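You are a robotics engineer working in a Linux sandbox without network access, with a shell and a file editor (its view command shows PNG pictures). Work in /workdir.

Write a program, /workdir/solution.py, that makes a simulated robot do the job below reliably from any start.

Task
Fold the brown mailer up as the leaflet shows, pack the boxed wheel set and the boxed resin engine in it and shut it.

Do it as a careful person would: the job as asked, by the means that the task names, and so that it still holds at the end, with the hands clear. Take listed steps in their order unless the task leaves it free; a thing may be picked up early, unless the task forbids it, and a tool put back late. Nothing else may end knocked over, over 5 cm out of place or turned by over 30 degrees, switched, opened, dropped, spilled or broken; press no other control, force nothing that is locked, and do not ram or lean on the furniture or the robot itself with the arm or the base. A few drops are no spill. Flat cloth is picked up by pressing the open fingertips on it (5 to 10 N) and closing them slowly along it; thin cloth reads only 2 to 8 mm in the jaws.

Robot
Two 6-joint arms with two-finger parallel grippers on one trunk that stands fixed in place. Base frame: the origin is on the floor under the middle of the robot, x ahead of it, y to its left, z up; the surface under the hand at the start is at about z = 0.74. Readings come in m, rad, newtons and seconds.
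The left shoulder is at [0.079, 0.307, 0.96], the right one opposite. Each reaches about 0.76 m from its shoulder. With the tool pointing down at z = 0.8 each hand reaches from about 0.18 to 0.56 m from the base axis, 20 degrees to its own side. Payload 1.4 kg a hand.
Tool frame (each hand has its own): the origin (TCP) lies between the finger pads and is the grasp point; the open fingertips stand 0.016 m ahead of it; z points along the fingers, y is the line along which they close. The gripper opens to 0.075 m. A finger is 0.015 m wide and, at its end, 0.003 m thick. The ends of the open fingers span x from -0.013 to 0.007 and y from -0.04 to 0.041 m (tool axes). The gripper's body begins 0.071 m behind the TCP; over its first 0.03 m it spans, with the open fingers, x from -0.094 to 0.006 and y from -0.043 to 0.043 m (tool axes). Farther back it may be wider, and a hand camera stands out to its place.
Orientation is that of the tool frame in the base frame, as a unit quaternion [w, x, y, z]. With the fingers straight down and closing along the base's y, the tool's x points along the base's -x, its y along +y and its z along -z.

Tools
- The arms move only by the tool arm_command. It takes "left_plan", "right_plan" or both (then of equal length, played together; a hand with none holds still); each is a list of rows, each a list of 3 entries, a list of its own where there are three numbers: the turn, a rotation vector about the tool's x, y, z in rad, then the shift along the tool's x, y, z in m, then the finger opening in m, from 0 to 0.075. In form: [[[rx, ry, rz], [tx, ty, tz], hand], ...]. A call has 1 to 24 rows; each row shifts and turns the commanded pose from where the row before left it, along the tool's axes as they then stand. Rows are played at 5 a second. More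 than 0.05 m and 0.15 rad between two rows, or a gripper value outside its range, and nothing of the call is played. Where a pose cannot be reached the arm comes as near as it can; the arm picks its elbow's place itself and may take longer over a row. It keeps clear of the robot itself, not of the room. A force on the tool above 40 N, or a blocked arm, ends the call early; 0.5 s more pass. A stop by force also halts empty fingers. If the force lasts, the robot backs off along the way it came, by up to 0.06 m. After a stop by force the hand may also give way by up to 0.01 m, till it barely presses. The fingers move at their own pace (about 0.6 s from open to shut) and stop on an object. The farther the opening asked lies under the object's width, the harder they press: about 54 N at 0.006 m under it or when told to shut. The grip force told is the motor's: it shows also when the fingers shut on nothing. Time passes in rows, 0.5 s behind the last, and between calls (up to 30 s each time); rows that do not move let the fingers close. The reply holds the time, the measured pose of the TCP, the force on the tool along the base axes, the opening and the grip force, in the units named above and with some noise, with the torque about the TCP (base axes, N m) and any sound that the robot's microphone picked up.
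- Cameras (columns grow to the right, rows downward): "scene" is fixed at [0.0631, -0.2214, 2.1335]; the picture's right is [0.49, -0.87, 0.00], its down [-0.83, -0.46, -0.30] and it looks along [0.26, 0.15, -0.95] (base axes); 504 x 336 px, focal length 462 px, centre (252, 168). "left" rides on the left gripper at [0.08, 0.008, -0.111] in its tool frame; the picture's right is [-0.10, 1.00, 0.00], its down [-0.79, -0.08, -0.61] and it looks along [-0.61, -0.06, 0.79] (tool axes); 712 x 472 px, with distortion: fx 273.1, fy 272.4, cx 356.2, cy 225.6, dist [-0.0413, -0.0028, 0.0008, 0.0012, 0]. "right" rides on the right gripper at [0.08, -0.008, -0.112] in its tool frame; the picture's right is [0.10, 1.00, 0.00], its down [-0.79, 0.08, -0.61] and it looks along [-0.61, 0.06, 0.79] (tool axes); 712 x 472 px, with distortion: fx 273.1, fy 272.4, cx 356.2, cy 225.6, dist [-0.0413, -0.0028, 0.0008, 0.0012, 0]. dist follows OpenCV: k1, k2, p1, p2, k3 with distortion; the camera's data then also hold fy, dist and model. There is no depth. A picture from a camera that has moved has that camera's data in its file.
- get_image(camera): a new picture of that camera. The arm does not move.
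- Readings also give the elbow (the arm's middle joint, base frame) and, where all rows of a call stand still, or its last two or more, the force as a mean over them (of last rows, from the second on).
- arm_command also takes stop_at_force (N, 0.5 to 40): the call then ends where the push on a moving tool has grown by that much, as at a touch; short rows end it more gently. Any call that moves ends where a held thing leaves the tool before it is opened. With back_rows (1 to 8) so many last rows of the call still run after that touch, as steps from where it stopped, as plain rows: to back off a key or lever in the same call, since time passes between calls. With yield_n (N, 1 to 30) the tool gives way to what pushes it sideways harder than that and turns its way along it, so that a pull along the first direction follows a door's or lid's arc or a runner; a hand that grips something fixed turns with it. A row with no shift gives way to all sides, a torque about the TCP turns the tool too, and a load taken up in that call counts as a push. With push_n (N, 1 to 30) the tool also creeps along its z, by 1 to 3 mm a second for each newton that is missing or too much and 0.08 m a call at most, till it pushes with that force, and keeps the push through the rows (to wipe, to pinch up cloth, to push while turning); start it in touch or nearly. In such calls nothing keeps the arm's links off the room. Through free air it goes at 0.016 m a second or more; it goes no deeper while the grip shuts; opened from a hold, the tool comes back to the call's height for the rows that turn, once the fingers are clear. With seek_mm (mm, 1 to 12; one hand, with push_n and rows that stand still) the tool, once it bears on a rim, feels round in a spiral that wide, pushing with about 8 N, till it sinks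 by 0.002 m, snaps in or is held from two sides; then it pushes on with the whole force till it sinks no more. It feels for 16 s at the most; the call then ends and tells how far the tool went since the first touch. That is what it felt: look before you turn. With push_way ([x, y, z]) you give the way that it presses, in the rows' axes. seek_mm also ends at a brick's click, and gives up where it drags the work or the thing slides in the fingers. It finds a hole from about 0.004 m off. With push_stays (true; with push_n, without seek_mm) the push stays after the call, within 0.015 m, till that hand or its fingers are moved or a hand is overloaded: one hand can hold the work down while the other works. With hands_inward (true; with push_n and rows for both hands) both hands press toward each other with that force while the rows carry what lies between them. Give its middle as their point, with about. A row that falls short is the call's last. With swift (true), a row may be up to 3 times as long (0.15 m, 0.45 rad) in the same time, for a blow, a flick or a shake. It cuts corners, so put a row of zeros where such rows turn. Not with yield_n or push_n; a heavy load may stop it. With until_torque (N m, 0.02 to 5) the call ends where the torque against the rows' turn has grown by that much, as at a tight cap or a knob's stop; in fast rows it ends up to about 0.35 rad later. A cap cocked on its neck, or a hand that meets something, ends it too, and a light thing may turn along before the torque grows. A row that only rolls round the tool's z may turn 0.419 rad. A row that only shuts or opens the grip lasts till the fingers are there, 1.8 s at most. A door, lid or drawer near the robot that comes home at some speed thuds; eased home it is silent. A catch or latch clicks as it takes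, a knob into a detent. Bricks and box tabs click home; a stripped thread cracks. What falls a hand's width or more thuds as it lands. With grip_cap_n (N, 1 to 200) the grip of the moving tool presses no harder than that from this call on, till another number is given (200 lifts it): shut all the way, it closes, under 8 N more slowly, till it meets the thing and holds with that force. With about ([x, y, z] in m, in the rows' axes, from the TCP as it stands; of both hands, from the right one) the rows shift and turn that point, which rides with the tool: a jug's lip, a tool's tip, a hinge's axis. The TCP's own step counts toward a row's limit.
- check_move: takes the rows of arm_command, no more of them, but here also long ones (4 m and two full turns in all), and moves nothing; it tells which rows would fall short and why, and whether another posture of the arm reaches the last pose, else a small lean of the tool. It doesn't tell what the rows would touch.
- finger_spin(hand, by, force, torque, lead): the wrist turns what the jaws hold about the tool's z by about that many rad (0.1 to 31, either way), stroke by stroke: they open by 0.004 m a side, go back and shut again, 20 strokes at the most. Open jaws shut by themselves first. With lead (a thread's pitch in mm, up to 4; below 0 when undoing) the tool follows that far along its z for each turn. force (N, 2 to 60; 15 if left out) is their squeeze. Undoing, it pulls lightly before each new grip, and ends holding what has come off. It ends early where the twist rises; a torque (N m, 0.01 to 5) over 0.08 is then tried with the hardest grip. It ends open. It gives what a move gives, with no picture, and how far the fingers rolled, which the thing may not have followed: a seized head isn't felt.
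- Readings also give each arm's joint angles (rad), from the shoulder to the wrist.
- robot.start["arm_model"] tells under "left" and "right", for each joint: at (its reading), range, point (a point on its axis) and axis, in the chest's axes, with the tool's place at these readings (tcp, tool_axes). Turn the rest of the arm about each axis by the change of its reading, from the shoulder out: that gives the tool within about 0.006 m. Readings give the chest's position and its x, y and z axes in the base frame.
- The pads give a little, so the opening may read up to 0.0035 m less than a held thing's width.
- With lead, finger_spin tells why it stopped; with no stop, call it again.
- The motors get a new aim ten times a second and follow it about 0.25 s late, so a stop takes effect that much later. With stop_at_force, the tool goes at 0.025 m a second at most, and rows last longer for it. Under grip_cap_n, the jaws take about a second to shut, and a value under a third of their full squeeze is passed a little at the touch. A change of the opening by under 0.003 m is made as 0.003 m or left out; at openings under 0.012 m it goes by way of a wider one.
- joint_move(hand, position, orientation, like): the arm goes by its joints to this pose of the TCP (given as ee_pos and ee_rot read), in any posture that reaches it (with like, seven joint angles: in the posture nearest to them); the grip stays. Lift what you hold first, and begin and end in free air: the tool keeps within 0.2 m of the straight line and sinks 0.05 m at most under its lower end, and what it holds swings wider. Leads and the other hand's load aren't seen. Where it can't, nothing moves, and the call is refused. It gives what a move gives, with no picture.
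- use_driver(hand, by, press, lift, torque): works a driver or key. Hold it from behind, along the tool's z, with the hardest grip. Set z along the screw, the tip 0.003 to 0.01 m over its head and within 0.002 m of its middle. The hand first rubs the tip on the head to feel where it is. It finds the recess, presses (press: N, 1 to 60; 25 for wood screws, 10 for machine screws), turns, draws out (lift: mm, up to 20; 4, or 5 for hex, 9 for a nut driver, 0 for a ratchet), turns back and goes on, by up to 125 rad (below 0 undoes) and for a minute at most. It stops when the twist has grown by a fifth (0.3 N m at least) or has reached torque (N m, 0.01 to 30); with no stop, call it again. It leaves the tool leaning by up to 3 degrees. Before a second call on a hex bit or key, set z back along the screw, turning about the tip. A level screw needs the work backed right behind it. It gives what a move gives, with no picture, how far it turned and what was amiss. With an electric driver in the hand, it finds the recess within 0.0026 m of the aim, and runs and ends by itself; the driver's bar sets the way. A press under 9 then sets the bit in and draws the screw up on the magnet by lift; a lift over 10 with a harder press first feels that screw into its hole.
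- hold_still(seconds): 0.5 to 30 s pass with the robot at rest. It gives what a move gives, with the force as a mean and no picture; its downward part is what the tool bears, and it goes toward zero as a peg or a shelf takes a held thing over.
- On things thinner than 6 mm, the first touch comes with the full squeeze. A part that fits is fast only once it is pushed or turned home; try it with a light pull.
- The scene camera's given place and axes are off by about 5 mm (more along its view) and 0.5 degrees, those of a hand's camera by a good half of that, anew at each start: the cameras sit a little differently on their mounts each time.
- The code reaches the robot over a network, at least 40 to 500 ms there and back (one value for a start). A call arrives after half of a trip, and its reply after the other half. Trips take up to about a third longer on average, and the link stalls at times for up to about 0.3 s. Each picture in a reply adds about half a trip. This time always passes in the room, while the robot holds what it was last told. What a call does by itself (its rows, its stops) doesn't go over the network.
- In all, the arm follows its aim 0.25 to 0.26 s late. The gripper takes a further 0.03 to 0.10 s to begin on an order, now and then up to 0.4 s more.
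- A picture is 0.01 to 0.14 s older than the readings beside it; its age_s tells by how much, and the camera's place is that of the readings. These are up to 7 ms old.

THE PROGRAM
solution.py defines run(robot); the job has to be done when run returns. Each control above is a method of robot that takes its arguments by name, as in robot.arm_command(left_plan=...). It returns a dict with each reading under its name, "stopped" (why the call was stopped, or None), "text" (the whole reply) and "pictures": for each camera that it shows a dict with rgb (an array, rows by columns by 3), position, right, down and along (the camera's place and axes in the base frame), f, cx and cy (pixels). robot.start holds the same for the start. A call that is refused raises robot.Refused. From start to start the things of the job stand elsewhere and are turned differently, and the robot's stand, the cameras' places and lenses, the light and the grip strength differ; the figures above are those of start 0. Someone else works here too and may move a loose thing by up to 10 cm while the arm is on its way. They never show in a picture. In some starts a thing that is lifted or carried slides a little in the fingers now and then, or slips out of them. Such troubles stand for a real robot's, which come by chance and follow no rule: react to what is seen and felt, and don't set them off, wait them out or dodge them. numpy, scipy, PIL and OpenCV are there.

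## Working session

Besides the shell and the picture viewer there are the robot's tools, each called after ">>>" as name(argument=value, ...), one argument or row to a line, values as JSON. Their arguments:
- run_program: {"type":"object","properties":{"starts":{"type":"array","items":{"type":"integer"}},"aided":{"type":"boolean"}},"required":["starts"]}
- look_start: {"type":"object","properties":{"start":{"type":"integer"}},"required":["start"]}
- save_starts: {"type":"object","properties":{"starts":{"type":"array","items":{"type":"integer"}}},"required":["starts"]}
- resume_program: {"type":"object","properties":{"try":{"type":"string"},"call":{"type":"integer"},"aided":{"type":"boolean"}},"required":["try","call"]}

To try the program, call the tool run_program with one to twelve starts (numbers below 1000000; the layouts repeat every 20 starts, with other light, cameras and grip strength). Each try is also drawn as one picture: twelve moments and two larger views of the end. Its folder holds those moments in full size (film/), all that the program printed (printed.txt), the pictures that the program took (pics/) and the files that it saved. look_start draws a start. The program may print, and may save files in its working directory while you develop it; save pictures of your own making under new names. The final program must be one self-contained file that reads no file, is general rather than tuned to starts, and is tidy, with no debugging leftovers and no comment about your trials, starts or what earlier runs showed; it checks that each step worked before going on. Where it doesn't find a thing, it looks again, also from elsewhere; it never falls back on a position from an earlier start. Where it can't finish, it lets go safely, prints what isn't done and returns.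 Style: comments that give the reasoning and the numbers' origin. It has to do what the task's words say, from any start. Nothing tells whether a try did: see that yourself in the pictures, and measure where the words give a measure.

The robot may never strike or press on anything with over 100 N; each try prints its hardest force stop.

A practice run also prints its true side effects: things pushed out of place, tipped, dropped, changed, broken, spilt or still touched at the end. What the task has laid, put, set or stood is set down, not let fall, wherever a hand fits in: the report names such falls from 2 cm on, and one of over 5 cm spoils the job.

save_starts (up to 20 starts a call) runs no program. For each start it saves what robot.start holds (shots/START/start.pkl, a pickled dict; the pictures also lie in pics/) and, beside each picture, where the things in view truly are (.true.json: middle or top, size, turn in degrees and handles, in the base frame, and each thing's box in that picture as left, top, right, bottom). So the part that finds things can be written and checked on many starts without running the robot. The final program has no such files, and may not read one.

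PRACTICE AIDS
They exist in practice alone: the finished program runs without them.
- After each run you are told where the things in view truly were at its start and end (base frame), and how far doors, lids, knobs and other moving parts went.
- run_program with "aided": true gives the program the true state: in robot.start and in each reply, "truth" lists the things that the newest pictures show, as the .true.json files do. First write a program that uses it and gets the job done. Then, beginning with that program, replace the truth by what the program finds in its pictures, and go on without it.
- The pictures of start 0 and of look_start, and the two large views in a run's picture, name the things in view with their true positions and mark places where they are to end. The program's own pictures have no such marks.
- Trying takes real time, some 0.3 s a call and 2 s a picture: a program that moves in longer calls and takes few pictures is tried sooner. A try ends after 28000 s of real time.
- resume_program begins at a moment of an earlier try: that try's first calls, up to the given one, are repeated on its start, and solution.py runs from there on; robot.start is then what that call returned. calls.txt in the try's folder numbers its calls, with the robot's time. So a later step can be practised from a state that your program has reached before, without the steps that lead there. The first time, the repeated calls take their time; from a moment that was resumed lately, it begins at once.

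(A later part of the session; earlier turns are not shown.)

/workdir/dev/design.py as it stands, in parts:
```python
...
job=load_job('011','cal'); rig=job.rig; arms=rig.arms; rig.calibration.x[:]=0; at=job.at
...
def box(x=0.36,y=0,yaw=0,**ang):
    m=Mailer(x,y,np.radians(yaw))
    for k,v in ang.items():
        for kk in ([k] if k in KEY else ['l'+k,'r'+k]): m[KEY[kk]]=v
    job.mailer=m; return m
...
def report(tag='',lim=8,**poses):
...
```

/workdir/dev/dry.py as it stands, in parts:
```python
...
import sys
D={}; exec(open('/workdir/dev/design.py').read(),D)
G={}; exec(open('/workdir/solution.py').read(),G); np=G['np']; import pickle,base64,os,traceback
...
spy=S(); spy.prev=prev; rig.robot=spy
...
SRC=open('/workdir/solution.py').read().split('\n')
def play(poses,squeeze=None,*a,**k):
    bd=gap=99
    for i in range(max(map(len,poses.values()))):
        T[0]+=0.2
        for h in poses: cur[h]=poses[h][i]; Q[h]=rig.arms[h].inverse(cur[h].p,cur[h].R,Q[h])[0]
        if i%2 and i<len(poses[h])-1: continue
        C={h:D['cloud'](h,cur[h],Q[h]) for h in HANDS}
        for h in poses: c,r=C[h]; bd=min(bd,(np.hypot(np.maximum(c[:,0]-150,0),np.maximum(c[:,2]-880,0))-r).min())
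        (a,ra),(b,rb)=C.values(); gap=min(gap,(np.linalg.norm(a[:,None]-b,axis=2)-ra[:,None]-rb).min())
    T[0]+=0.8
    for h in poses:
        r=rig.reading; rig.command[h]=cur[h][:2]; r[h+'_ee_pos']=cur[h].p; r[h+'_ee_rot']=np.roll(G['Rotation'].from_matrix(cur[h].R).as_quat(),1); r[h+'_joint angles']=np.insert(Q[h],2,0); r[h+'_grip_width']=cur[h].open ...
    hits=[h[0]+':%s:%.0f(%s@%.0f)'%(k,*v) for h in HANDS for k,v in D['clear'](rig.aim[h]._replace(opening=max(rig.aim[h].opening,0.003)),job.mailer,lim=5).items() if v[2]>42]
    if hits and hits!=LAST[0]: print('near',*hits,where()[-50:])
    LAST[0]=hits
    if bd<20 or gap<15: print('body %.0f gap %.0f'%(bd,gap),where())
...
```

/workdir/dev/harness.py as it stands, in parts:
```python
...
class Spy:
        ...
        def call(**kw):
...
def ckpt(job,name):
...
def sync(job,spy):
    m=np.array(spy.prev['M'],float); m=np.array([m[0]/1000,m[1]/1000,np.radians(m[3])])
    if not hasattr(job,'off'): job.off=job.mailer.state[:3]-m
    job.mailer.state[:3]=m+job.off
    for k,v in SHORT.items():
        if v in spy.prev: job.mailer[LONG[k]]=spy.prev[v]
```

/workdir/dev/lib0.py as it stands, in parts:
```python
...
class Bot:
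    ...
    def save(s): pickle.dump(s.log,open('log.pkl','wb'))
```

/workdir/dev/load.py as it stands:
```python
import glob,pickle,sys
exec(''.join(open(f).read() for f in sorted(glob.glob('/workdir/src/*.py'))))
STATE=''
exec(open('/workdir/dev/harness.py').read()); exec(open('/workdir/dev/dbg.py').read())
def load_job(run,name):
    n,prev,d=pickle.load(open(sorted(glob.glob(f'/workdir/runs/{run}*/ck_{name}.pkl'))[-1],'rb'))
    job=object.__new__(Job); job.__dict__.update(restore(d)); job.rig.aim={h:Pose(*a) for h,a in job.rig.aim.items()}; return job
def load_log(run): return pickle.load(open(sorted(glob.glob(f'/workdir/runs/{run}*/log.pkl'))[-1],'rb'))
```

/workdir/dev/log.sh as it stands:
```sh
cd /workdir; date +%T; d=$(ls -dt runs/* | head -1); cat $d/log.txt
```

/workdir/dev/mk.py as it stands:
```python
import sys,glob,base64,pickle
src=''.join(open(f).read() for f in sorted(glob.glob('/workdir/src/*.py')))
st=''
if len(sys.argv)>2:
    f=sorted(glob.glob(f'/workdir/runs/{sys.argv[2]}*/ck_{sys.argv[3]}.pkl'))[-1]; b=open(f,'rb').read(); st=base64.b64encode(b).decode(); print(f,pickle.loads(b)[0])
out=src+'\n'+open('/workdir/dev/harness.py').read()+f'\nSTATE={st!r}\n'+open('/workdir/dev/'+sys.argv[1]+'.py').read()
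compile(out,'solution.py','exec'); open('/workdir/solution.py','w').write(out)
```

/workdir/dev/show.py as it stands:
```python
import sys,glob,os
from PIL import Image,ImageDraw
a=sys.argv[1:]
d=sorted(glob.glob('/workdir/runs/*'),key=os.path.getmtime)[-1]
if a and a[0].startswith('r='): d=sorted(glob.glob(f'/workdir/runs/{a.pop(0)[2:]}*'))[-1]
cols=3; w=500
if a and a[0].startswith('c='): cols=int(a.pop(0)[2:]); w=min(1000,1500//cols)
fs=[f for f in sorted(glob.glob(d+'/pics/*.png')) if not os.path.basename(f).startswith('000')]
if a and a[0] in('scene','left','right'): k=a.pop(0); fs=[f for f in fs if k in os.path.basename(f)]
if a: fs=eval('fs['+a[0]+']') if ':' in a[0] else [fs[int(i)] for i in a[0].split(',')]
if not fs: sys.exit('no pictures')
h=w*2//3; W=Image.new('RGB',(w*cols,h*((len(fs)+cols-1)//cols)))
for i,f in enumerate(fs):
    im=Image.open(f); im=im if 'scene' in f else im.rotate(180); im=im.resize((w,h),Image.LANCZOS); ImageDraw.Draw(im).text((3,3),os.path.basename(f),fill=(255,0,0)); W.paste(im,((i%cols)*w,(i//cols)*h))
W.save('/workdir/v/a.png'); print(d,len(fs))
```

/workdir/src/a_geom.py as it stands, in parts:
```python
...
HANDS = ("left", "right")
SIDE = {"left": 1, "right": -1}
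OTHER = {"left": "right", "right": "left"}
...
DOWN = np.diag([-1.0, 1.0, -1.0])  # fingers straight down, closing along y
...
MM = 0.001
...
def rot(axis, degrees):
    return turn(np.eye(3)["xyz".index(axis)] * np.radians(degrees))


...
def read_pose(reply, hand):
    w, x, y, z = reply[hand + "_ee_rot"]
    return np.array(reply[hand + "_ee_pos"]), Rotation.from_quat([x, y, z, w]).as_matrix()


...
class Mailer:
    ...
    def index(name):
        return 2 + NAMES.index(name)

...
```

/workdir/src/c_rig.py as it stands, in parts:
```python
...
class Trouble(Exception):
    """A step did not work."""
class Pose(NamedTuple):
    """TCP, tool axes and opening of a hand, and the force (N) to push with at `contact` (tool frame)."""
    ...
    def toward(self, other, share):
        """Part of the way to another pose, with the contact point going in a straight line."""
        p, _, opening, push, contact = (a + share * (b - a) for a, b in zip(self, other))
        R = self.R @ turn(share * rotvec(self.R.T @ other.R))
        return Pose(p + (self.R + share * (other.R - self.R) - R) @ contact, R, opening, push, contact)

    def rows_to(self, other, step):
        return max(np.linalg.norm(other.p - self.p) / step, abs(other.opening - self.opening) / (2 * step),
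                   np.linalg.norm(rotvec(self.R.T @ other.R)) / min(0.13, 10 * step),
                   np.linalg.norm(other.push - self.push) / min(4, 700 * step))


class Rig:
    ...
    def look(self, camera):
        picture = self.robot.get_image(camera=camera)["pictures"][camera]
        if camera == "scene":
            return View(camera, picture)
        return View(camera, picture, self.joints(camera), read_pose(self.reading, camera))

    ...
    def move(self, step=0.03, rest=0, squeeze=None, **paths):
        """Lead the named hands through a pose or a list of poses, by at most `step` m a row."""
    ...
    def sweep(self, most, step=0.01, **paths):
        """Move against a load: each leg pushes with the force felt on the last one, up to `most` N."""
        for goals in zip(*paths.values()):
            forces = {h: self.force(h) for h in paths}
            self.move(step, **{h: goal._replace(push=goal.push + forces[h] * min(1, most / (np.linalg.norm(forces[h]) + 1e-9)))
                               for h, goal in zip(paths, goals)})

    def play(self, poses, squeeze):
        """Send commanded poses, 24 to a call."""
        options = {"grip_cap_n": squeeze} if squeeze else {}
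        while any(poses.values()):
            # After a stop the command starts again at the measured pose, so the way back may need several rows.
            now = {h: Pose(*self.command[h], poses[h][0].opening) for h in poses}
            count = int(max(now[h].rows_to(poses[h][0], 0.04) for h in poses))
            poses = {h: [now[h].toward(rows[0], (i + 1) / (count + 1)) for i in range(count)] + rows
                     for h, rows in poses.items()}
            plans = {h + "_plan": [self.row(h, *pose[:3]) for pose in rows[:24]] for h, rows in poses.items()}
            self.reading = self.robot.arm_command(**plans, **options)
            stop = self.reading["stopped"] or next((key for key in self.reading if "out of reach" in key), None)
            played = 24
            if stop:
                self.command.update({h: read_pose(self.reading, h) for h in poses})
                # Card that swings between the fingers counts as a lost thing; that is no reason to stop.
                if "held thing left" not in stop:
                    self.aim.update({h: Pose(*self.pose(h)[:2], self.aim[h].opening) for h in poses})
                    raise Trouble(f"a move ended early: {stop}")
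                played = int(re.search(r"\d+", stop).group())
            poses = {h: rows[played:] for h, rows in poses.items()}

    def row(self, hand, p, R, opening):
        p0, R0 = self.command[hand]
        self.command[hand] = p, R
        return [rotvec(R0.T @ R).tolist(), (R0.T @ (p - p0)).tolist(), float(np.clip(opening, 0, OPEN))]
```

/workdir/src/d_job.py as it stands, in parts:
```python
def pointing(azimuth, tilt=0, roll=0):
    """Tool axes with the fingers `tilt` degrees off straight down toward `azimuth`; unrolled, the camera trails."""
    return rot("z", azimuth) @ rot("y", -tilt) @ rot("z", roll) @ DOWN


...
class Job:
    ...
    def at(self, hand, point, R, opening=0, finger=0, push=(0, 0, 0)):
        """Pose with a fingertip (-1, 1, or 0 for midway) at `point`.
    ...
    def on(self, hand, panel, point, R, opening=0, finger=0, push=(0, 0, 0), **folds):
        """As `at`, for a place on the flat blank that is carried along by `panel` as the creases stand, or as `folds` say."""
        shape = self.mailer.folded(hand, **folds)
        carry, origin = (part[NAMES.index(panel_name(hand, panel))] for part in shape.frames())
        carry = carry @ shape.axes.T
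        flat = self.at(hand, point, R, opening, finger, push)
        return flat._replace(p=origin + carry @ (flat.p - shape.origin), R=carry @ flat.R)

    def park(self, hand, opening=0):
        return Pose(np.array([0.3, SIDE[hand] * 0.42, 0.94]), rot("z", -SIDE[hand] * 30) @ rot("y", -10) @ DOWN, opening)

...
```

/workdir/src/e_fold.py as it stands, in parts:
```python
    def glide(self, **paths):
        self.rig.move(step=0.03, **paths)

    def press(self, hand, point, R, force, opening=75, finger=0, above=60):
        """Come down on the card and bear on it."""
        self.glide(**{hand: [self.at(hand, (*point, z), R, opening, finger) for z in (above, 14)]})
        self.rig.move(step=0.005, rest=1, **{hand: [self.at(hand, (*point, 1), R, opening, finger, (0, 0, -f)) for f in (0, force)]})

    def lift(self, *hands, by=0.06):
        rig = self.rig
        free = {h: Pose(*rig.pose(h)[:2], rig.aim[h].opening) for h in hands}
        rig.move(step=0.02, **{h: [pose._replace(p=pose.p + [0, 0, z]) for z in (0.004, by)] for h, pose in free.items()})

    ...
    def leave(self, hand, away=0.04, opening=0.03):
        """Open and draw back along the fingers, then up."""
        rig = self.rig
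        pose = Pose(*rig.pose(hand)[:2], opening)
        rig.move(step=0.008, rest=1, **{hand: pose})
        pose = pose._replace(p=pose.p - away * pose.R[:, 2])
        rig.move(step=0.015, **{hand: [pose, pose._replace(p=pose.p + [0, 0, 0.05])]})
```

```bash
cd /workdir && python3 - <<'E'
s=open('src/d_job.py').read()
s=s.replace('''    def park(self''','''    def place(self, hand, panel, point, **folds):
        """Where a place on the flat blank gets to, in the terms of `at`."""
        pose = self.on(hand, panel, point, DOWN, **folds)
        return (pose.p + pose.R @ pose.contact - self.mailer.origin) @ self.mailer.axes * [1, SIDE[hand], 1] / MM

    def park(self''')
open('src/d_job.py','w').write(s)
s=open('src/e_fold.py').read()
s+='''
    def roll_side(self, hand, x=-5):
        rig = self.rig

        def pose(point, lean=55, opening=0):
            return self.at(hand, point, rot("x", -lean) @ pointing(0, 18), opening, -1)

        def pushing(outer, over):
            gap = np.interp(over, (60, 130), (4.4, 1.4))
            tip = self.place(hand, "inner", (x, 191, -gap), outer=outer, top=over / 2 - 8 * (over < 170), inner=over / 2 + 8 * (over < 170))
            if over < 60:
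                return pose(tip)
            _, across, up = (np.array([x, 96, min(45, tip[2] - np.interp(over, (130, 180), (6, 0)))]) - tip) * [1, 1, -1]
            return pose(tip, np.degrees(np.arctan2(up, across)), np.hypot(up, across))

        self.glide(**{hand: [pose((x, 245, z)) for z in (70, 15)]})
        rig.move(step=0.006, **{hand: [pose((x, y, z)) for y, z in ((238, 3), (211, 3), (196, 15))]})
        rig.sweep(6, **{hand: [pushing(*a) for a in ((15, 25), (40, 30), (65, 38), (88, 48), (90, 75), (90, 100), (90, 125), (90, 150), (90, 180))]})
        rig.move(step=0.004, rest=5, **{hand: pushing(90, 180)._replace(opening=0)})
        self.leave(hand, 0.02, 0.03)
'''
open('src/e_fold.py','w').write(s)
E
cat > dev/d1.py <<'E'
exec(open('/workdir/dev/design.py').read())
H=None
def fake(*a,**paths):
    for P in (paths['left'] if isinstance(paths['left'],list) else [paths['left']]):
        o,k=next(it); box(0.345,B=77,F=79,fe=65+min(25,o/2),be=65+min(25,o/2),ri=14,lo=o,lt=max(0,k/2-8*(k<170)),li=min(k,k/2+8*(k<170))); report((o,k,round(P.opening*1000)),left=P,right=H,lim=10)
box(0.345); H=at('right',(0,45,1),pointing(-90,30),60)
it=iter([(0,14)]*4+[(5,18),(15,25),(40,30),(65,38),(88,48),(90,75),(90,100),(90,125),(90,150),(90,180),(90,180)])
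rig.move=lambda step=0,rest=0,**p:fake(**p); rig.sweep=fake; job.leave=lambda *a:0
job.roll_side('left')
E
python3 dev/d1.py | sed 's/|R j.*|gap/|gap/' ; python3 dev/d1.py | tail -1
```

```text
(0, 14, 0) |L j5:31  |gap 250
(0, 14, 0) |L j5:31  |gap 264
(0, 14, 0) |L j5:31 table:0(f+1@0) |gap 262
(0, 14, 0) |L j5:32 table:0(f+1@0) li:-5(f-1@18) |gap 238
(5, 18, 0) |L j5:33 li:-1(f-1@31) |gap 219
(15, 25, 0) |L j5:33 li:-7(f-1@34) |gap 201
(40, 30, 0) |L j3:31 li:0(f-1@0) |gap 166
(65, 38, 0) |L j3:30 li:1(f-1@0) |gap 123
(88, 48, 0) |L j3:30 li:2(f+1@0) |gap 82
(90, 75, 48) |L j3:31 lfe:2(f+1@-4) lbe:9(f+1@0) lo:1(f+1@0) li:2(f-1@0) |gap 74
(90, 100, 42) |L j3:38 lfe:3(f+1@-3) lbe:8(f+1@-3) lo:1(f+1@0) li:1(f-1@0) |gap 71
(90, 125, 33) |L j3:47 lfe:3(f+1@-3) lbe:7(f+1@1) lo:1(f+1@0) lt:6(f+1@23) li:-0(f-1@0) |gap 63
(90, 150, 24) |L j3:51 lfe:4(f+1@-4) lbe:6(f+1@2) lo:1(f+1@0) lt:5(f+1@15) li:-0(f-1@0) |gap 58
(90, 180, 11) |L j3:56 lfe:3(f-1@0) lbe:3(f-1@8) lo:1(f+1@31) lt:-0(f-1@31) li:-0(f-1@0) |gap 50
(90, 180, 0) |L j3:56 lfe:-2(f-1@12) lbe:2(f+1@13) lo:-4(f+1@29) lt:-5(f-1@29) li:-5(f-1@23) |gap 50
(90, 180, 0) |L j3:56 lfe:-2(f-1@12) lbe:2(f+1@13) lo:-4(f+1@29) lt:-5(f-1@29) li:-5(f-1@23) |R j3:55 table:-1(f+1@0) bot:-1(f+1@0) rfe:3(u+1@76) rbe:3(u-1@76) |gap 50
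```

```bash
cd /workdir && cat > dev/x1.py <<'E'
def experiment(job,spy):
    rig=job.rig; at=job.at
    spy.verbose=True
    for h in HANDS:
        o=OTHER[h]; sync(job,spy)
        job.press(o,(0,52),pointing(-90,25),15,60,above=130); sync(job,spy)
        job.roll_side(h); rig.look(h)
        job.lift(o,by=0.12); job.glide(**{k:job.park(k) for k in HANDS})
        ckpt(job,h)
    rig.look('scene')
E
python3 dev/mk.py x1 041 end && python3 dev/dry.py | cut -c1-120 | head -12
```

```text
/workdir/runs/041_start16/ck_end.pkl 190
dry ok, 77 s
```

>>> resume_program(
  try="041_start16",
  call=190,
  aided=true,
)

```text
start 16: the program ran to its end; ended at 517 s after 39 calls; force stops 0; side effects: none; picture: runs/042_start16/film.png
truly, at the start (base frame, m): brown mailer middle [0.39, -0.045, 0.741], turned -90.0 degrees; boxed wheel set middle [0.571, 0.189, 0.749], turned -130.0 degrees; brown mailer inside top [0.394, -0.045, 0.743], turned -90.0 degrees; boxed resin engine middle [0.573, -0.282, 0.749], turned -49.0 degrees; brown mailer right inner wall middle [0.39, -0.239, 0.741], turned to 0.0 degrees (shut 90.0, open 0.0); brown mailer right wall top middle [0.39, -0.205, 0.741], turned to 0.0 degrees (shut 90.0, open 0.0); brown mailer right front ear middle [0.303, -0.16, 0.741], turned to -0.0 degrees (shut 90.0, open 0.0); brown mailer left inner wall middle [0.389, 0.149, 0.741], turned to 0.0 degrees (shut 90.0, open 0.0); folded blue t-shirt middle [0.56, 0.653, 0.771], turned -89.0 degrees; brown mailer right outer wall middle [0.39, -0.17, 0.741], turned to -0.0 degrees (shut 90.0, open 0.0); folded blue t-shirt middle [0.563, 0.657, 0.75], turned -91.0 degrees; brown mailer left wall top middle [0.389, 0.115, 0.741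], turned to 0.0 degrees (shut 90.0, open 0.0)
truly, at the end (base frame, m): brown mailer middle [0.344, -0.057, 0.741], turned -88.0 degrees; boxed wheel set middle [0.571, 0.189, 0.749], turned -130.0 degrees; brown mailer inside top [0.348, -0.057, 0.743], turned -88.0 degrees; boxed resin engine middle [0.573, -0.282, 0.749], turned -49.0 degrees; brown mailer right inner wall middle [0.348, -0.181, 0.826], turned to 55.0 degrees (shut 90.0, open 0.0); brown mailer right wall top middle [0.348, -0.191, 0.794], turned to 4.9 degrees (shut 90.0, open 0.0); brown mailer right outer wall middle [0.348, -0.17, 0.766], turned to 52.0 degrees (shut 90.0, open 0.0); brown mailer right front ear middle [0.304, -0.154, 0.778], turned to 77.1 degrees (shut 90.0, open 0.0); brown mailer right lid wing middle [0.454, -0.159, 0.848], turned to 0.2 degrees (shut 90.0, open 0.0); brown mailer right back ear middle [0.395, -0.155, 0.779], turned to 69.0 degrees (shut 90.0, open 0.0); brown mailer left inner wall middle [0.34, 0.081, 0.819], turned to 57.4 degrees (shut 90.0, open 0.0); brown mailer left wall top middle [0.339, 0.085, 0.787], turned to 1.6 degrees (shut 90.0, open 0.0); folded blue t-shirt middle [0.56, 0.653, 0.771], turned -89.0 degrees; brown mailer front wall middle [0.278, -0.059, 0.771], turned to 71.9 degrees (shut 90.0, open 0.0); brown mailer left outer wall middle [0.34, 0.059, 0.763], turned to 42.6 degrees (shut 90.0, open 0.0); folded blue t-shirt middle [0.563, 0.657, 0.75], turned -91.0 degrees
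truly, parts that move: brown mailer right inner wall turns from 90 (shut) to 0 (open) degrees: 0 at the start, 0 to 97.1 on the way, 55 at the end; brown mailer right wall top turns from 90 (shut) to 0 (open) degrees: 0 at the start, -5.4 to 15 on the way, 4.9 at the end; brown mailer right front ear turns from 90 (shut) to 0 (open) degrees: -0 at the start, -0 to 138 on the way, 77.1 at the end; brown mailer left inner wall turns from 90 (shut) to 0 (open) degrees: 0 at the start, 0 to 98.8 on the way, 57.4 at the end; brown mailer right outer wall turns from 90 (shut) to 0 (open) degrees: -0 at the start, -2 to 97.5 on the way, 52 at the end; brown mailer left wall top turns from 90 (shut) to 0 (open) degrees: 0 at the start, 0 to 12.2 on the way, 1.6 at the end; brown mailer right back ear turns from 90 (shut) to 0 (open) degrees: 0.1 at the start, -4.4 to 115 on the way, 69 at the end; brown mailer front wall turns from 90 (shut) to 0 (open) degrees: 78.8 at the start, 67.7 to 78.8 on the way, 71.9 at the end
```

```bash
sh /workdir/dev/log.sh | grep -v 'g7[45]/0  $'; cd /workdir; python3 dev/show.py c=3
```

```text
14:05:49
191  R -32,54,12|28,54,12 F-0.4,0.3,1.6 g60/0  
192  R -33,56,1|26,56,0 F-0.1,-0.4,-15.4 g60/0 M=(344,-57,0,2,0) 
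193  L -4,244,14 F-0.1,1.2,0.8  
194  L -5,197,14 F0.2,-0.7,0.0 li=30 lt=3 lo=3 
195  L -4,185,33 F-0.2,-0.3,0.8 li=36 lt=5 lo=10 
196  L -5,160,70 F-0.1,-0.3,1.4 li=40 lt=7 lo=33 F=77 B=76 lfe=66 
197  L -0,116,101 F0.1,-0.4,0.4 li=48 lt=9 lo=55 F=70 B=69 lfe=74 lbe=73 
198  L -1,73,100 F0.3,-0.4,-0.3 li=50 lt=10 lo=77 lfe=84 lbe=84 F=69 B=67 
199  L -2,51,106|1,80,68 F1.2,-0.8,-4.4 g48/0 li=98 lt=12 lfe=87 lo=65 lbe=78 F=68 B=66 
200  L 1,41,93|3,75,67 F2.2,-0.7,-8.9 g43/0 lt=11 lfe=98 lo=71 lbe=88 
201  L 2,42,77|3,72,66 F2.6,-0.8,-12.0 g32/0 lfe=102 lo=72 lbe=91 
202  L 3,42,70|3,65,64 F3.1,-0.3,-13.4 g24/0 lt=10 lo=78 lfe=115 lbe=104 F=69 
203  L 3,46,63|4,57,62 F3.2,1.6,-13.6 g11/0 lt=9 lo=84 lfe=128 lbe=118 F=72 B=68 
204  L 4,56,61 F1.5,1.9,-8.0 lo=85 lbe=119 B=69 
205  L 3,33,71|3,62,67 F1.3,0.3,-3.0 g29/0 li=99 lo=77 lfe=96 lbe=83 F=68 B=67 
206  L -2,42,133|-2,71,129 F0.5,-0.3,-0.7 g29/0 li=57 lfe=72 lbe=68 lt=2 
207 pic left  
208  R -36,57,121|24,57,121 F0.0,0.2,-0.4 g60/0 lo=44 
209  L -34,480,184 F0.1,0.1,-0.3 R -67,360,183 F0.2,-0.0,0.1  
CKPT left 209
210  L -31,49,14|29,49,14 F0.2,-0.2,0.0 g60/0  
211  L -30,53,-0|30,53,0 F-0.2,-0.3,-14.8 g60/0  
212  R -7,247,15 F0.8,-1.2,-1.0  
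213  R -6,200,14 F0.7,-2.0,-1.1 ri=26 rt=3 ro=2 
214  R -6,187,33 F0.5,-2.4,-0.9 ri=35 rt=6 ro=8 
215  R -6,161,69 F-0.1,-1.8,0.1 ri=40 rt=8 ro=32 
216  R -8,120,96 F1.0,-3.9,-1.9 ri=41 ro=59 rfe=75 B=66 rbe=74 
217  R -7,76,96 F1.1,-4.1,-2.8 ri=42 rt=9 ro=84 rfe=87 rbe=87 
218  R -8,52,106|-6,80,67 F2.4,-3.9,-8.6 g48/0 ri=93 rt=15 ro=79 rfe=93 rbe=84 
219  R -6,43,91|-5,75,66 F3.8,-3.3,-12.7 g41/0 ri=94 rt=14 ro=84 rfe=103 rbe=86 
220  R -5,39,76|-4,69,64 F4.9,-1.2,-14.6 g32/0 rt=13 ro=88 rfe=112 rbe=89 F=70 
221  R -4,42,69|-4,65,62 F6.3,-0.3,-18.4 g24/0 ro=91 rfe=121 rbe=93 F=72 
222  R -3,49,60|-3,59,59 F6.8,2.2,-19.1 g10/0 ri=93 rt=12 ro=97 rfe=136 rbe=106 F=76 
223  R -2,57,58 F4.5,2.8,-13.2 ro=98 lo=43 rfe=138 rbe=108 F=77 
224  R -2,34,68|-1,64,63 F1.2,0.5,-4.0 g30/0 ri=97 ro=88 rfe=89 rbe=89 F=72 B=65 
225  R -12,44,129|-11,74,125 F0.1,0.3,-0.3 g30/0 ri=55 rfe=77 rt=5 rbe=69 ro=52 
226 pic right  
227  L -29,53,120|31,53,121 F-0.1,-0.2,-0.2 g60/0  
228  L -33,481,185 F0.2,0.1,-1.2 R -67,364,183 F0.1,-0.4,0.7  
CKPT right 228
229 pic scene  
CKPT end 229
/workdir/runs/042_start16 4
```

```bash
cd /workdir && python3 - <<'E'
s=open('src/e_fold.py').read()
s=s[:s.index('    def roll_side')]+'''    def roll_side(self, hand, x=-5, first=0):
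        rig = self.rig

        def pose(point, lean=55, opening=0):
            return self.at(hand, point, rot("x", -lean) @ pointing(0, 18), opening, -1)

        def pushing(outer, top, inner):
            folds = dict(outer=outer, top=top, inner=inner)
            over = top + inner
            tip = self.place(hand, "inner", (x, 196, -np.interp(over, (60, 130), (4.4, 1.4))), **folds)
            if outer < 80:
                return pose(tip, 55, 50 * (outer > 30))
            foot = self.place(hand, "outer", (x, np.interp(over, (90, 180), (138, 123)), -1.4), **folds)
            _, across, up = (foot - tip) * [1, 1, -1]
            return pose(tip, np.degrees(np.arctan2(up, across)), np.hypot(up, across))

        stages = ((15, 5, 30), (40, 7, 38), (65, 9, 45), (86, 10, 58), (88, 12, 80), (88, 15, 98), (89, 22, 108), (90, 35, 112), (90, 55, 110), (90, 90, 90))
        if first:
            self.glide(**{hand: [pose((x, 180, z), 55, 50) for z in (150, 85)]})
        else:
            self.glide(**{hand: [pose((x, 245, z)) for z in (70, 15)]})
            rig.move(step=0.006, **{hand: [pose((x, y, z)) for y, z in ((238, 3), (211, 3), (196, 15))]})
        rig.sweep(8, **{hand: [pushing(*a) for a in stages[first:]]})
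        rig.look(hand)
        rig.move(step=0.004, rest=5, **{hand: pushing(90, 90, 90)._replace(opening=0)})
        rig.look(hand)
        self.leave(hand, 0.02, 0.03)
'''
open('src/e_fold.py','w').write(s)
E
sed -i 's/job.roll_side(h); rig.look(h)/job.roll_side(h,first=2*(h=="left"))/' dev/x1.py; python3 dev/mk.py x1 042 left && python3 dev/dry.py | cut -c1-120 | head -12
```

```text
/workdir/runs/042_start16/ck_left.pkl 209
near l:lt:4(f+1@46) l:li:-1(f+1@46) rig.sweep(8, **{hand: [pushing(*a) for a in stages
near l:li:-1(f+1@46) rig.sweep(8, **{hand: [pushing(*a) for a in stages
near l:li:-7(u+1@75) rig.sweep(8, **{hand: [pushing(*a) for a in stages
near l:li:-10(u+1@77) rig.sweep(8, **{hand: [pushing(*a) for a in stages
near l:li:-5(u+1@83) rig.sweep(8, **{hand: [pushing(*a) for a in stages
near l:li:-0(palm@86) rig.sweep(8, **{hand: [pushing(*a) for a in stages
near l:li:-2(u+1@75) =1, **{hand: pose}) < self.leave(hand, 0.02, 0.03)
near l:li:1(rod@132) job.press(o,(0,52),pointing(-90,25),15,60,above=13
dry ok, 73 s
```

>>> resume_program(
  try="042_start16",
  call=209,
  aided=true,
)

```text
start 16: the program ran to its end; ended at 551 s after 40 calls; force stops 0; side effects: none; picture: runs/043_start16/film.png
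truly, at the start (base frame, m): brown mailer middle [0.39, -0.045, 0.741], turned -90.0 degrees; boxed wheel set middle [0.571, 0.189, 0.749], turned -130.0 degrees; brown mailer inside top [0.394, -0.045, 0.743], turned -90.0 degrees; boxed resin engine middle [0.573, -0.282, 0.749], turned -49.0 degrees; brown mailer right inner wall middle [0.39, -0.239, 0.741], turned to 0.0 degrees (shut 90.0, open 0.0); brown mailer right wall top middle [0.39, -0.205, 0.741], turned to 0.0 degrees (shut 90.0, open 0.0); brown mailer right front ear middle [0.303, -0.16, 0.741], turned to -0.0 degrees (shut 90.0, open 0.0); brown mailer left inner wall middle [0.389, 0.149, 0.741], turned to 0.0 degrees (shut 90.0, open 0.0); folded blue t-shirt middle [0.56, 0.653, 0.771], turned -89.0 degrees; brown mailer right outer wall middle [0.39, -0.17, 0.741], turned to -0.0 degrees (shut 90.0, open 0.0); folded blue t-shirt middle [0.563, 0.657, 0.75], turned -91.0 degrees; brown mailer left wall top middle [0.389, 0.115, 0.741], turned to 0.0 degrees (shut 90.0, open 0.0)
truly, at the end (base frame, m): brown mailer middle [0.349, -0.078, 0.741], turned -87.0 degrees; boxed wheel set middle [0.571, 0.189, 0.749], turned -130.0 degrees; brown mailer inside top [0.353, -0.078, 0.743], turned -87.0 degrees; boxed resin engine middle [0.573, -0.282, 0.749], turned -49.0 degrees; brown mailer right inner wall middle [0.359, -0.271, 0.748], turned to 13.9 degrees (shut 90.0, open 0.0); brown mailer right wall top middle [0.358, -0.238, 0.742], turned to -1.4 degrees (shut 90.0, open 0.0); brown mailer right front ear middle [0.307, -0.182, 0.778], turned to 63.6 degrees (shut 90.0, open 0.0); brown mailer right outer wall middle [0.356, -0.203, 0.742], turned to 0.1 degrees (shut 90.0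, open 0.0); brown mailer right lid wing middle [0.459, -0.178, 0.85], turned to 0.2 degrees (shut 90.0, open 0.0); brown mailer right back ear middle [0.402, -0.176, 0.778], turned to 64.6 degrees (shut 90.0, open 0.0); brown mailer front wall middle [0.281, -0.082, 0.77], turned to 67.2 degrees (shut 90.0, open 0.0); brown mailer lid middle [0.453, -0.073, 0.849], turned to -0.8 degrees (shut 90.0, open 0.0); brown mailer tuck flap middle [0.487, -0.071, 0.925], turned to 0.2 degrees (shut 90.0, open 0.0); folded blue t-shirt middle [0.56, 0.653, 0.771], turned -89.0 degrees; brown mailer left wall top middle [0.342, 0.056, 0.794], turned to 3.4 degrees (shut 90.0, open 0.0); brown mailer back wall middle [0.418, -0.075, 0.771], turned to 66.6 degrees (shut 90.0, open 0.0)
truly, parts that move: brown mailer right inner wall turns from 90 (shut) to 0 (open) degrees: 0 at the start, 0 to 13.9 on the way, 13.9 at the end; brown mailer right wall top turns from 90 (shut) to 0 (open) degrees: 0 at the start, -1.5 to 0 on the way, -1.4 at the end; brown mailer right front ear turns from 90 (shut) to 0 (open) degrees: -0 at the start, -0 to 63.9 on the way, 63.6 at the end; brown mailer left inner wall turns from 90 (shut) to 0 (open) degrees: 0 at the start, 0 to 122.9 on the way, 68.9 at the end; brown mailer right outer wall turns from 90 (shut) to 0 (open) degrees: -0 at the start, -0 to 0.2 on the way, 0.1 at the end; brown mailer left wall top turns from 90 (shut) to 0 (open) degrees: 0 at the start, 0 to 14.8 on the way, 3.4 at the end; brown mailer right lid wing turns from 90 (shut) to 0 (open) degrees: 0.2 at the start, 0.2 to 0.2 on the way, 0.2 at the end; brown mailer right back ear turns from 90 (shut) to 0 (open) degrees: 64.7 at the start, 64.6 to 64.7 on the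 way, 64.6 at the end
```

```bash
sh /workdir/dev/log.sh | grep -v 'g7[45]/0  $'; cd /workdir; python3 dev/show.py c=3
```

```text
14:14:55
210  R -33,53,14|26,53,14 F-0.2,0.4,0.3 g60/0  
211  R -34,55,1|26,55,1 F-0.2,-0.2,-15.3 g60/0  
212  L -7,179,86|-7,208,45 F0.6,-0.2,-0.0 g50/0  
213  L -0,109,98|0,138,57 F-0.3,0.9,0.7 g50/0 li=63 lo=56 lfe=73 lbe=73 
214  L -4,71,88|-3,99,46 F-0.0,-0.6,-0.0 g50/0 li=59 lo=85 lfe=87 lbe=87 
215  L -3,60,78|-3,94,50 F0.6,-2.3,-1.4 g44/0 lt=4 li=73 lo=90 lfe=90 lbe=90 
216  L -3,58,69|-2,91,49 F1.0,-3.3,-4.0 g39/1 lt=7 li=83 lo=93 lfe=98 lbe=97 
217  L -1,59,57|-0,89,44 F1.5,-3.4,-5.5 g32/1 lt=9 li=103 lo=96 lfe=105 lbe=104 
218  L -1,71,54|-1,92,48 F2.7,-6.4,-12.4 g22/37 lt=6 li=123 lo=90 lfe=90 lbe=90 F=67 B=66 {'stopped': 'stopped in row 2 (left hand): the held thing left the tool; the commanded pose is now the measured one'}
219  L 7,61,55|7,80,50 F0.3,-0.5,-5.2 g20/28 M=(350,-71,0,1,0) lt=9 li=121 rt=-1 
220  L 6,62,54|7,80,52 F1.7,-0.7,-13.7 g18/53 lt=13 li=119 
221 pic left  
222  L 7,62,55|7,80,52 F1.2,0.0,-8.8 g18/52 lt=15 li=118 
223 pic left  
224  L 7,52,58|7,82,54 F0.3,0.5,-0.7 g30/0 M=(351,-72,0,1,0) lt=7 li=111 lo=88 lfe=88 lbe=88 B=67 
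225  L 1,56,124|1,85,120 F-0.2,0.6,0.5 g30/0 M=(349,-78,0,3,0) li=69 lt=3 lfe=72 lbe=70 lo=52 
226  R -16,44,153|43,44,160 F1.4,-1.7,-14.9 g60/0  
227  L -34,478,181 F-0.3,0.3,1.9 R -54,356,178 F-5.9,5.0,4.3  
CKPT left 227
228  L -30,49,13|30,49,13 F0.2,0.4,0.8 g60/0  
229  L -30,51,-0|30,51,0 F-0.3,0.1,-14.2 g60/0  
230  R 24,227,29 F-9.7,11.7,1.4  
231  R 24,177,34 F-13.5,14.8,1.9  
232  R 4,175,51 F-11.0,13.0,1.3  
233  R 5,147,90|7,173,47 F-13.1,14.0,0.3 g50/0  
234  R -0,103,110|1,129,67 F-12.2,13.1,-2.7 g50/0  
235  R -3,61,102|-3,86,59 F-12.4,15.8,-4.4 g50/0  
236  R -12,63,79|-14,97,50 F-3.2,1.7,-6.8 g44/0  
237  R -21,65,61|-22,99,42 F-1.4,-1.5,-10.7 g39/0  
238  R -9,61,58|-9,91,46 F0.0,-2.2,-12.8 g32/0  
239  R 0,61,54|1,85,46 F0.4,-1.2,-12.7 g26/0  
240  R 3,68,50|4,84,46 F1.2,-0.8,-14.6 g17/0  
241  R 9,72,46|9,82,45 F1.7,0.4,-15.4 g10/0  
242 pic right  
243  R 19,73,56 F1.9,0.3,-12.8  
244 pic right  
245  R 43,42,92|43,72,86 F4.1,-0.8,-15.3 g30/0  
246  R 26,50,158|27,80,152 F3.5,-0.1,-13.7 g30/0  
247  L -29,48,120|31,48,120 F0.0,0.8,0.6 g60/0  
248  L -30,501,181 F-0.3,0.0,1.9 R -64,334,179 F-6.0,4.7,3.9  
CKPT right 248
249 pic scene  
CKPT end 249
/workdir/runs/043_start16 5
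```

```bash
cd /workdir && python3 dev/show.py c=2 left 1:2 && python3 -c "
from PIL import Image
im=Image.open('v/a.png'); im.crop((0,0,750,500)).save('v/a.png')"
```

```text
/workdir/runs/043_start16 1
```

View /workdir/v/a.png

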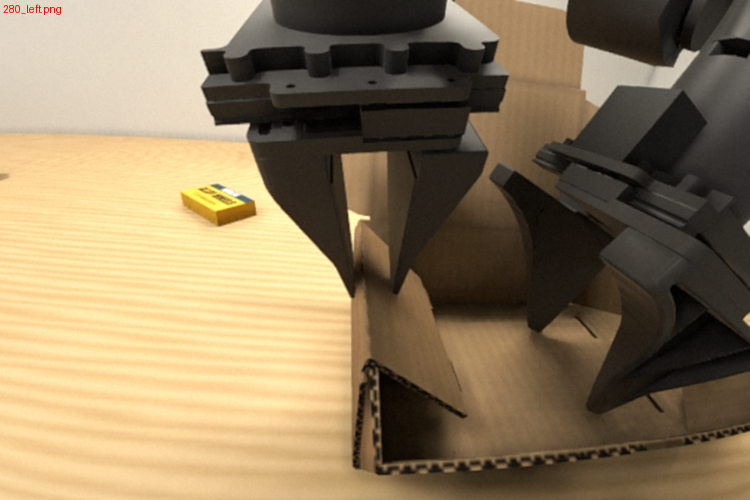

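```bash
cd /workdir && python3 - <<'E'
s=open('src/c_rig.py').read()
old=s[s.index('    def play('):s.index('    def row(')]
s=s.replace(old,'''    def play(self, poses, squeeze):
        """Send commanded poses, 24 to a call."""
        options = {"grip_cap_n": squeeze} if squeeze else {}
        while any(poses.values()):
            # After a stop the command starts again at the measured pose, so the way back may need several rows.
            now = {h: Pose(*self.command[h], poses[h][0].opening) for h in poses}
            count = int(max(now[h].rows_to(poses[h][0], 0.04) for h in poses))
            poses = {h: [now[h].toward(rows[0], (i + 1) / (count + 1)) for i in range(count)] + rows
                     for h, rows in poses.items()}
            plans = {h + "_plan": [self.row(h, *pose[:3]) for pose in rows[:24]] for h, rows in poses.items()}
            self.reading, options = self.robot.arm_command(**plans, **options), {}
            stop = self.reading["stopped"] or next((key for key in self.reading if "out of reach" in key), None)
            if not stop:
                poses = {h: rows[24:] for h, rows in poses.items()}
                continue
            held = {h: Pose(*self.command[h], self.aim[h].opening) for h in HANDS}
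            self.command = {h: read_pose(self.reading, h) for h in HANDS}
            # Card that swings between the fingers counts as a lost thing; that is no reason to give up.
            if "held thing left" not in stop:
                self.aim = {h: Pose(*self.pose(h)[:2], self.aim[h].opening) for h in HANDS}
                raise Trouble(f"a move ended early: {stop}")
            played = int(re.search(r"\\d+", stop).group()) - 1
            left = max(map(len, poses.values())) - played
            poses = {h: poses[h][played:] if h in poses else [held[h]] * left for h in HANDS}

''')
open('src/c_rig.py','w').write(s)
s=open('src/e_fold.py').read()
s=s.replace('''    def roll_side(''','''    def hold_walls(self, hand):
        """Lay the open fingers across both ears of this side and draw them together and down."""
        R = pointing(-90, 58)

        def pose(z, opening, force=0):
            pose = self.at(hand, (0, 88, z), R, opening, push=(0, 0, -force))
            return pose._replace(contact=pose.contact - [0, 0, 0.025])

        self.glide(**{hand: [pose(z, 66) for z in (120, 62)]})
        self.rig.move(step=0.004, rest=2, **{hand: [pose(51, 66), pose(50, 66, 9), pose(40, 18, 10)]})

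    def roll_side(''')
open('src/e_fold.py','w').write(s)
E
cat > dev/x1.py <<'E'
def experiment(job,spy):
    rig=job.rig; at=job.at
    spy.verbose=True
    sync(job,spy)
    job.hold_walls('right'); rig.look('right'); sync(job,spy); ckpt(job,'held')
    job.roll_side('left',first=2)
    job.lift('right'); job.glide(**{k:job.park(k) for k in HANDS})
    rig.look('scene')
E
python3 dev/mk.py x1 042 left && python3 dev/dry.py | grep -v 'near l:l[it]' | cut -c1-120 | head -12
```

```text
/workdir/runs/042_start16/ck_left.pkl 209
dry ok, 34 s
```

>>> resume_program(
  try="042_start16",
  call=209,
  aided=true,
)

```text
start 16: the program ran to its end; ended at 510 s after 20 calls; force stops 0; side effects: none; picture: runs/044_start16/film.png
truly, at the start (base frame, m): brown mailer middle [0.39, -0.045, 0.741], turned -90.0 degrees; boxed wheel set middle [0.571, 0.189, 0.749], turned -130.0 degrees; brown mailer inside top [0.394, -0.045, 0.743], turned -90.0 degrees; boxed resin engine middle [0.573, -0.282, 0.749], turned -49.0 degrees; brown mailer right inner wall middle [0.39, -0.239, 0.741], turned to 0.0 degrees (shut 90.0, open 0.0); brown mailer right wall top middle [0.39, -0.205, 0.741], turned to 0.0 degrees (shut 90.0, open 0.0); brown mailer right front ear middle [0.303, -0.16, 0.741], turned to -0.0 degrees (shut 90.0, open 0.0); brown mailer left inner wall middle [0.389, 0.149, 0.741], turned to 0.0 degrees (shut 90.0, open 0.0); folded blue t-shirt middle [0.56, 0.653, 0.771], turned -89.0 degrees; brown mailer right outer wall middle [0.39, -0.17, 0.741], turned to -0.0 degrees (shut 90.0, open 0.0); folded blue t-shirt middle [0.563, 0.657, 0.75], turned -91.0 degrees; brown mailer left wall top middle [0.389, 0.115, 0.741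], turned to 0.0 degrees (shut 90.0, open 0.0)
truly, at the end (base frame, m): brown mailer middle [0.345, -0.139, 0.741], turned -84.0 degrees; boxed wheel set middle [0.571, 0.189, 0.749], turned -130.0 degrees; brown mailer inside top [0.349, -0.139, 0.743], turned -84.0 degrees; boxed resin engine middle [0.573, -0.282, 0.749], turned -49.0 degrees; brown mailer right inner wall middle [0.364, -0.332, 0.748], turned to 14.1 degrees (shut 90.0, open 0.0); brown mailer right front ear middle [0.308, -0.249, 0.777], turned to 52.1 degrees (shut 90.0, open 0.0); brown mailer right wall top middle [0.361, -0.299, 0.742], turned to -1.1 degrees (shut 90.0, open 0.0); brown mailer right lid wing middle [0.453, -0.235, 0.852], turned to 0.2 degrees (shut 90.0, open 0.0); brown mailer right outer wall middle [0.358, -0.264, 0.742], turned to 0.1 degrees (shut 90.0, open 0.0); brown mailer right back ear middle [0.404, -0.24, 0.777], turned to 51.6 degrees (shut 90.0, open 0.0); brown mailer front wall middle [0.279, -0.146, 0.771], turned to 70.3 degrees (shut 90.0, open 0.0); brown mailer lid middle [0.443, -0.13, 0.852], turned to -0.7 degrees (shut 90.0, open 0.0); brown mailer tuck flap middle [0.472, -0.127, 0.929], turned to 0.2 degrees (shut 90.0, open 0.0); brown mailer back wall middle [0.412, -0.133, 0.771], turned to 69.8 degrees (shut 90.0, open 0.0); folded blue t-shirt middle [0.56, 0.653, 0.771], turned -89.0 degrees; brown mailer left front ear middle [0.292, -0.047, 0.778], turned to 71.9 degrees (shut 90.0, open 0.0)
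truly, parts that move: brown mailer right inner wall turns from 90 (shut) to 0 (open) degrees: 0 at the start, 0 to 14.1 on the way, 14.1 at the end; brown mailer right wall top turns from 90 (shut) to 0 (open) degrees: 0 at the start, -1.5 to 0 on the way, -1.1 at the end; brown mailer right front ear turns from 90 (shut) to 0 (open) degrees: -0 at the start, -0 to 63.9 on the way, 52.1 at the end; brown mailer left inner wall turns from 90 (shut) to 0 (open) degrees: 0 at the start, 0 to 107.1 on the way, 60.3 at the end; brown mailer right outer wall turns from 90 (shut) to 0 (open) degrees: -0 at the start, -0 to 0.4 on the way, 0.1 at the end; brown mailer left wall top turns from 90 (shut) to 0 (open) degrees: 0 at the start, 0 to 8.7 on the way, 1.9 at the end; brown mailer right lid wing turns from 90 (shut) to 0 (open) degrees: 0.2 at the start, 0.2 to 0.2 on the way, 0.2 at the end; brown mailer right back ear turns from 90 (shut) to 0 (open) degrees: 64.7 at the start, 51.3 to 64.7 on the way, 51.6 at the end
```

```bash
sh /workdir/dev/log.sh | grep -v 'g7[45]/0  $'; cd /workdir; python3 dev/show.py c=3 0:3
```

```text
14:19:39
210  R -36,88,62|30,89,62 F-0.7,0.4,0.5 g66/0  
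211  R -28,105,16|-10,105,14 F-0.1,0.4,-0.5 g18/0 M=(339,-49,0,-1,0) rfe=51 rt=-1 rbe=51 F=78 B=74 
212 pic right  
CKPT held 212
213  L -7,179,86|-7,208,45 F0.9,-0.5,0.0 g50/0 lo=39 
214  L 0,109,100|1,138,59 F-0.0,-0.3,0.1 g50/0 M=(338,-62,0,-1,0) li=62 rfe=52 lo=48 lbe=71 lfe=74 F=76 
215  L 0,69,97|1,96,56 F0.2,-2.9,-1.8 g50/0 M=(336,-91,0,-1,0) li=70 lt=4 rbe=52 lo=49 lbe=70 lfe=72 F=71 B=68 
216  L -2,54,81|-1,88,52 F-0.1,-1.3,-1.5 g45/0 M=(335,-99,0,-1,0) li=86 lt=6 lbe=68 F=70 B=67 
217  L -1,57,67|-1,90,47 F0.2,-1.1,-2.4 g39/0 M=(336,-103,0,-1,0) li=101 lt=8 lo=42 
218  L 0,60,57|1,90,45 F0.2,-1.3,-4.0 g32/0 M=(337,-110,1,-1,0) li=107 lt=9 lo=36 lbe=65 B=68 
219  L -9,72,37|-9,97,31 F0.0,-0.6,-1.2 g25/0 M=(345,-138,1,5,0) li=66 lt=1 lo=22 lbe=61 B=70 
220  L -6,77,36|-5,94,33 F0.1,-0.5,-1.0 g17/0 M=(345,-138,0,5,0) li=60 lo=26 
221  L -4,82,32|-4,92,31 F0.2,-0.3,-1.1 g10/0 li=64 lt=2 
222 pic left  
223  L -4,88,32 F0.1,-0.0,-0.1 li=60 
224 pic left  
225  L -4,72,33|-4,103,32 F0.1,-0.5,-0.6 g30/0 M=(346,-139,0,5,0) lt=3 li=67 lo=30 
226  L -9,73,102|-9,103,101 F0.2,-0.4,-0.6 g30/0 M=(345,-139,0,6,0) li=60 lt=2 
227  R -19,115,75|-1,114,74 F-0.3,0.1,0.1 g18/0  
228  L -54,468,185 F0.2,0.1,-1.0 R -42,373,182 F0.2,-0.2,0.8  
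229 pic scene  
CKPT end 229
/workdir/runs/044_start16 3
```

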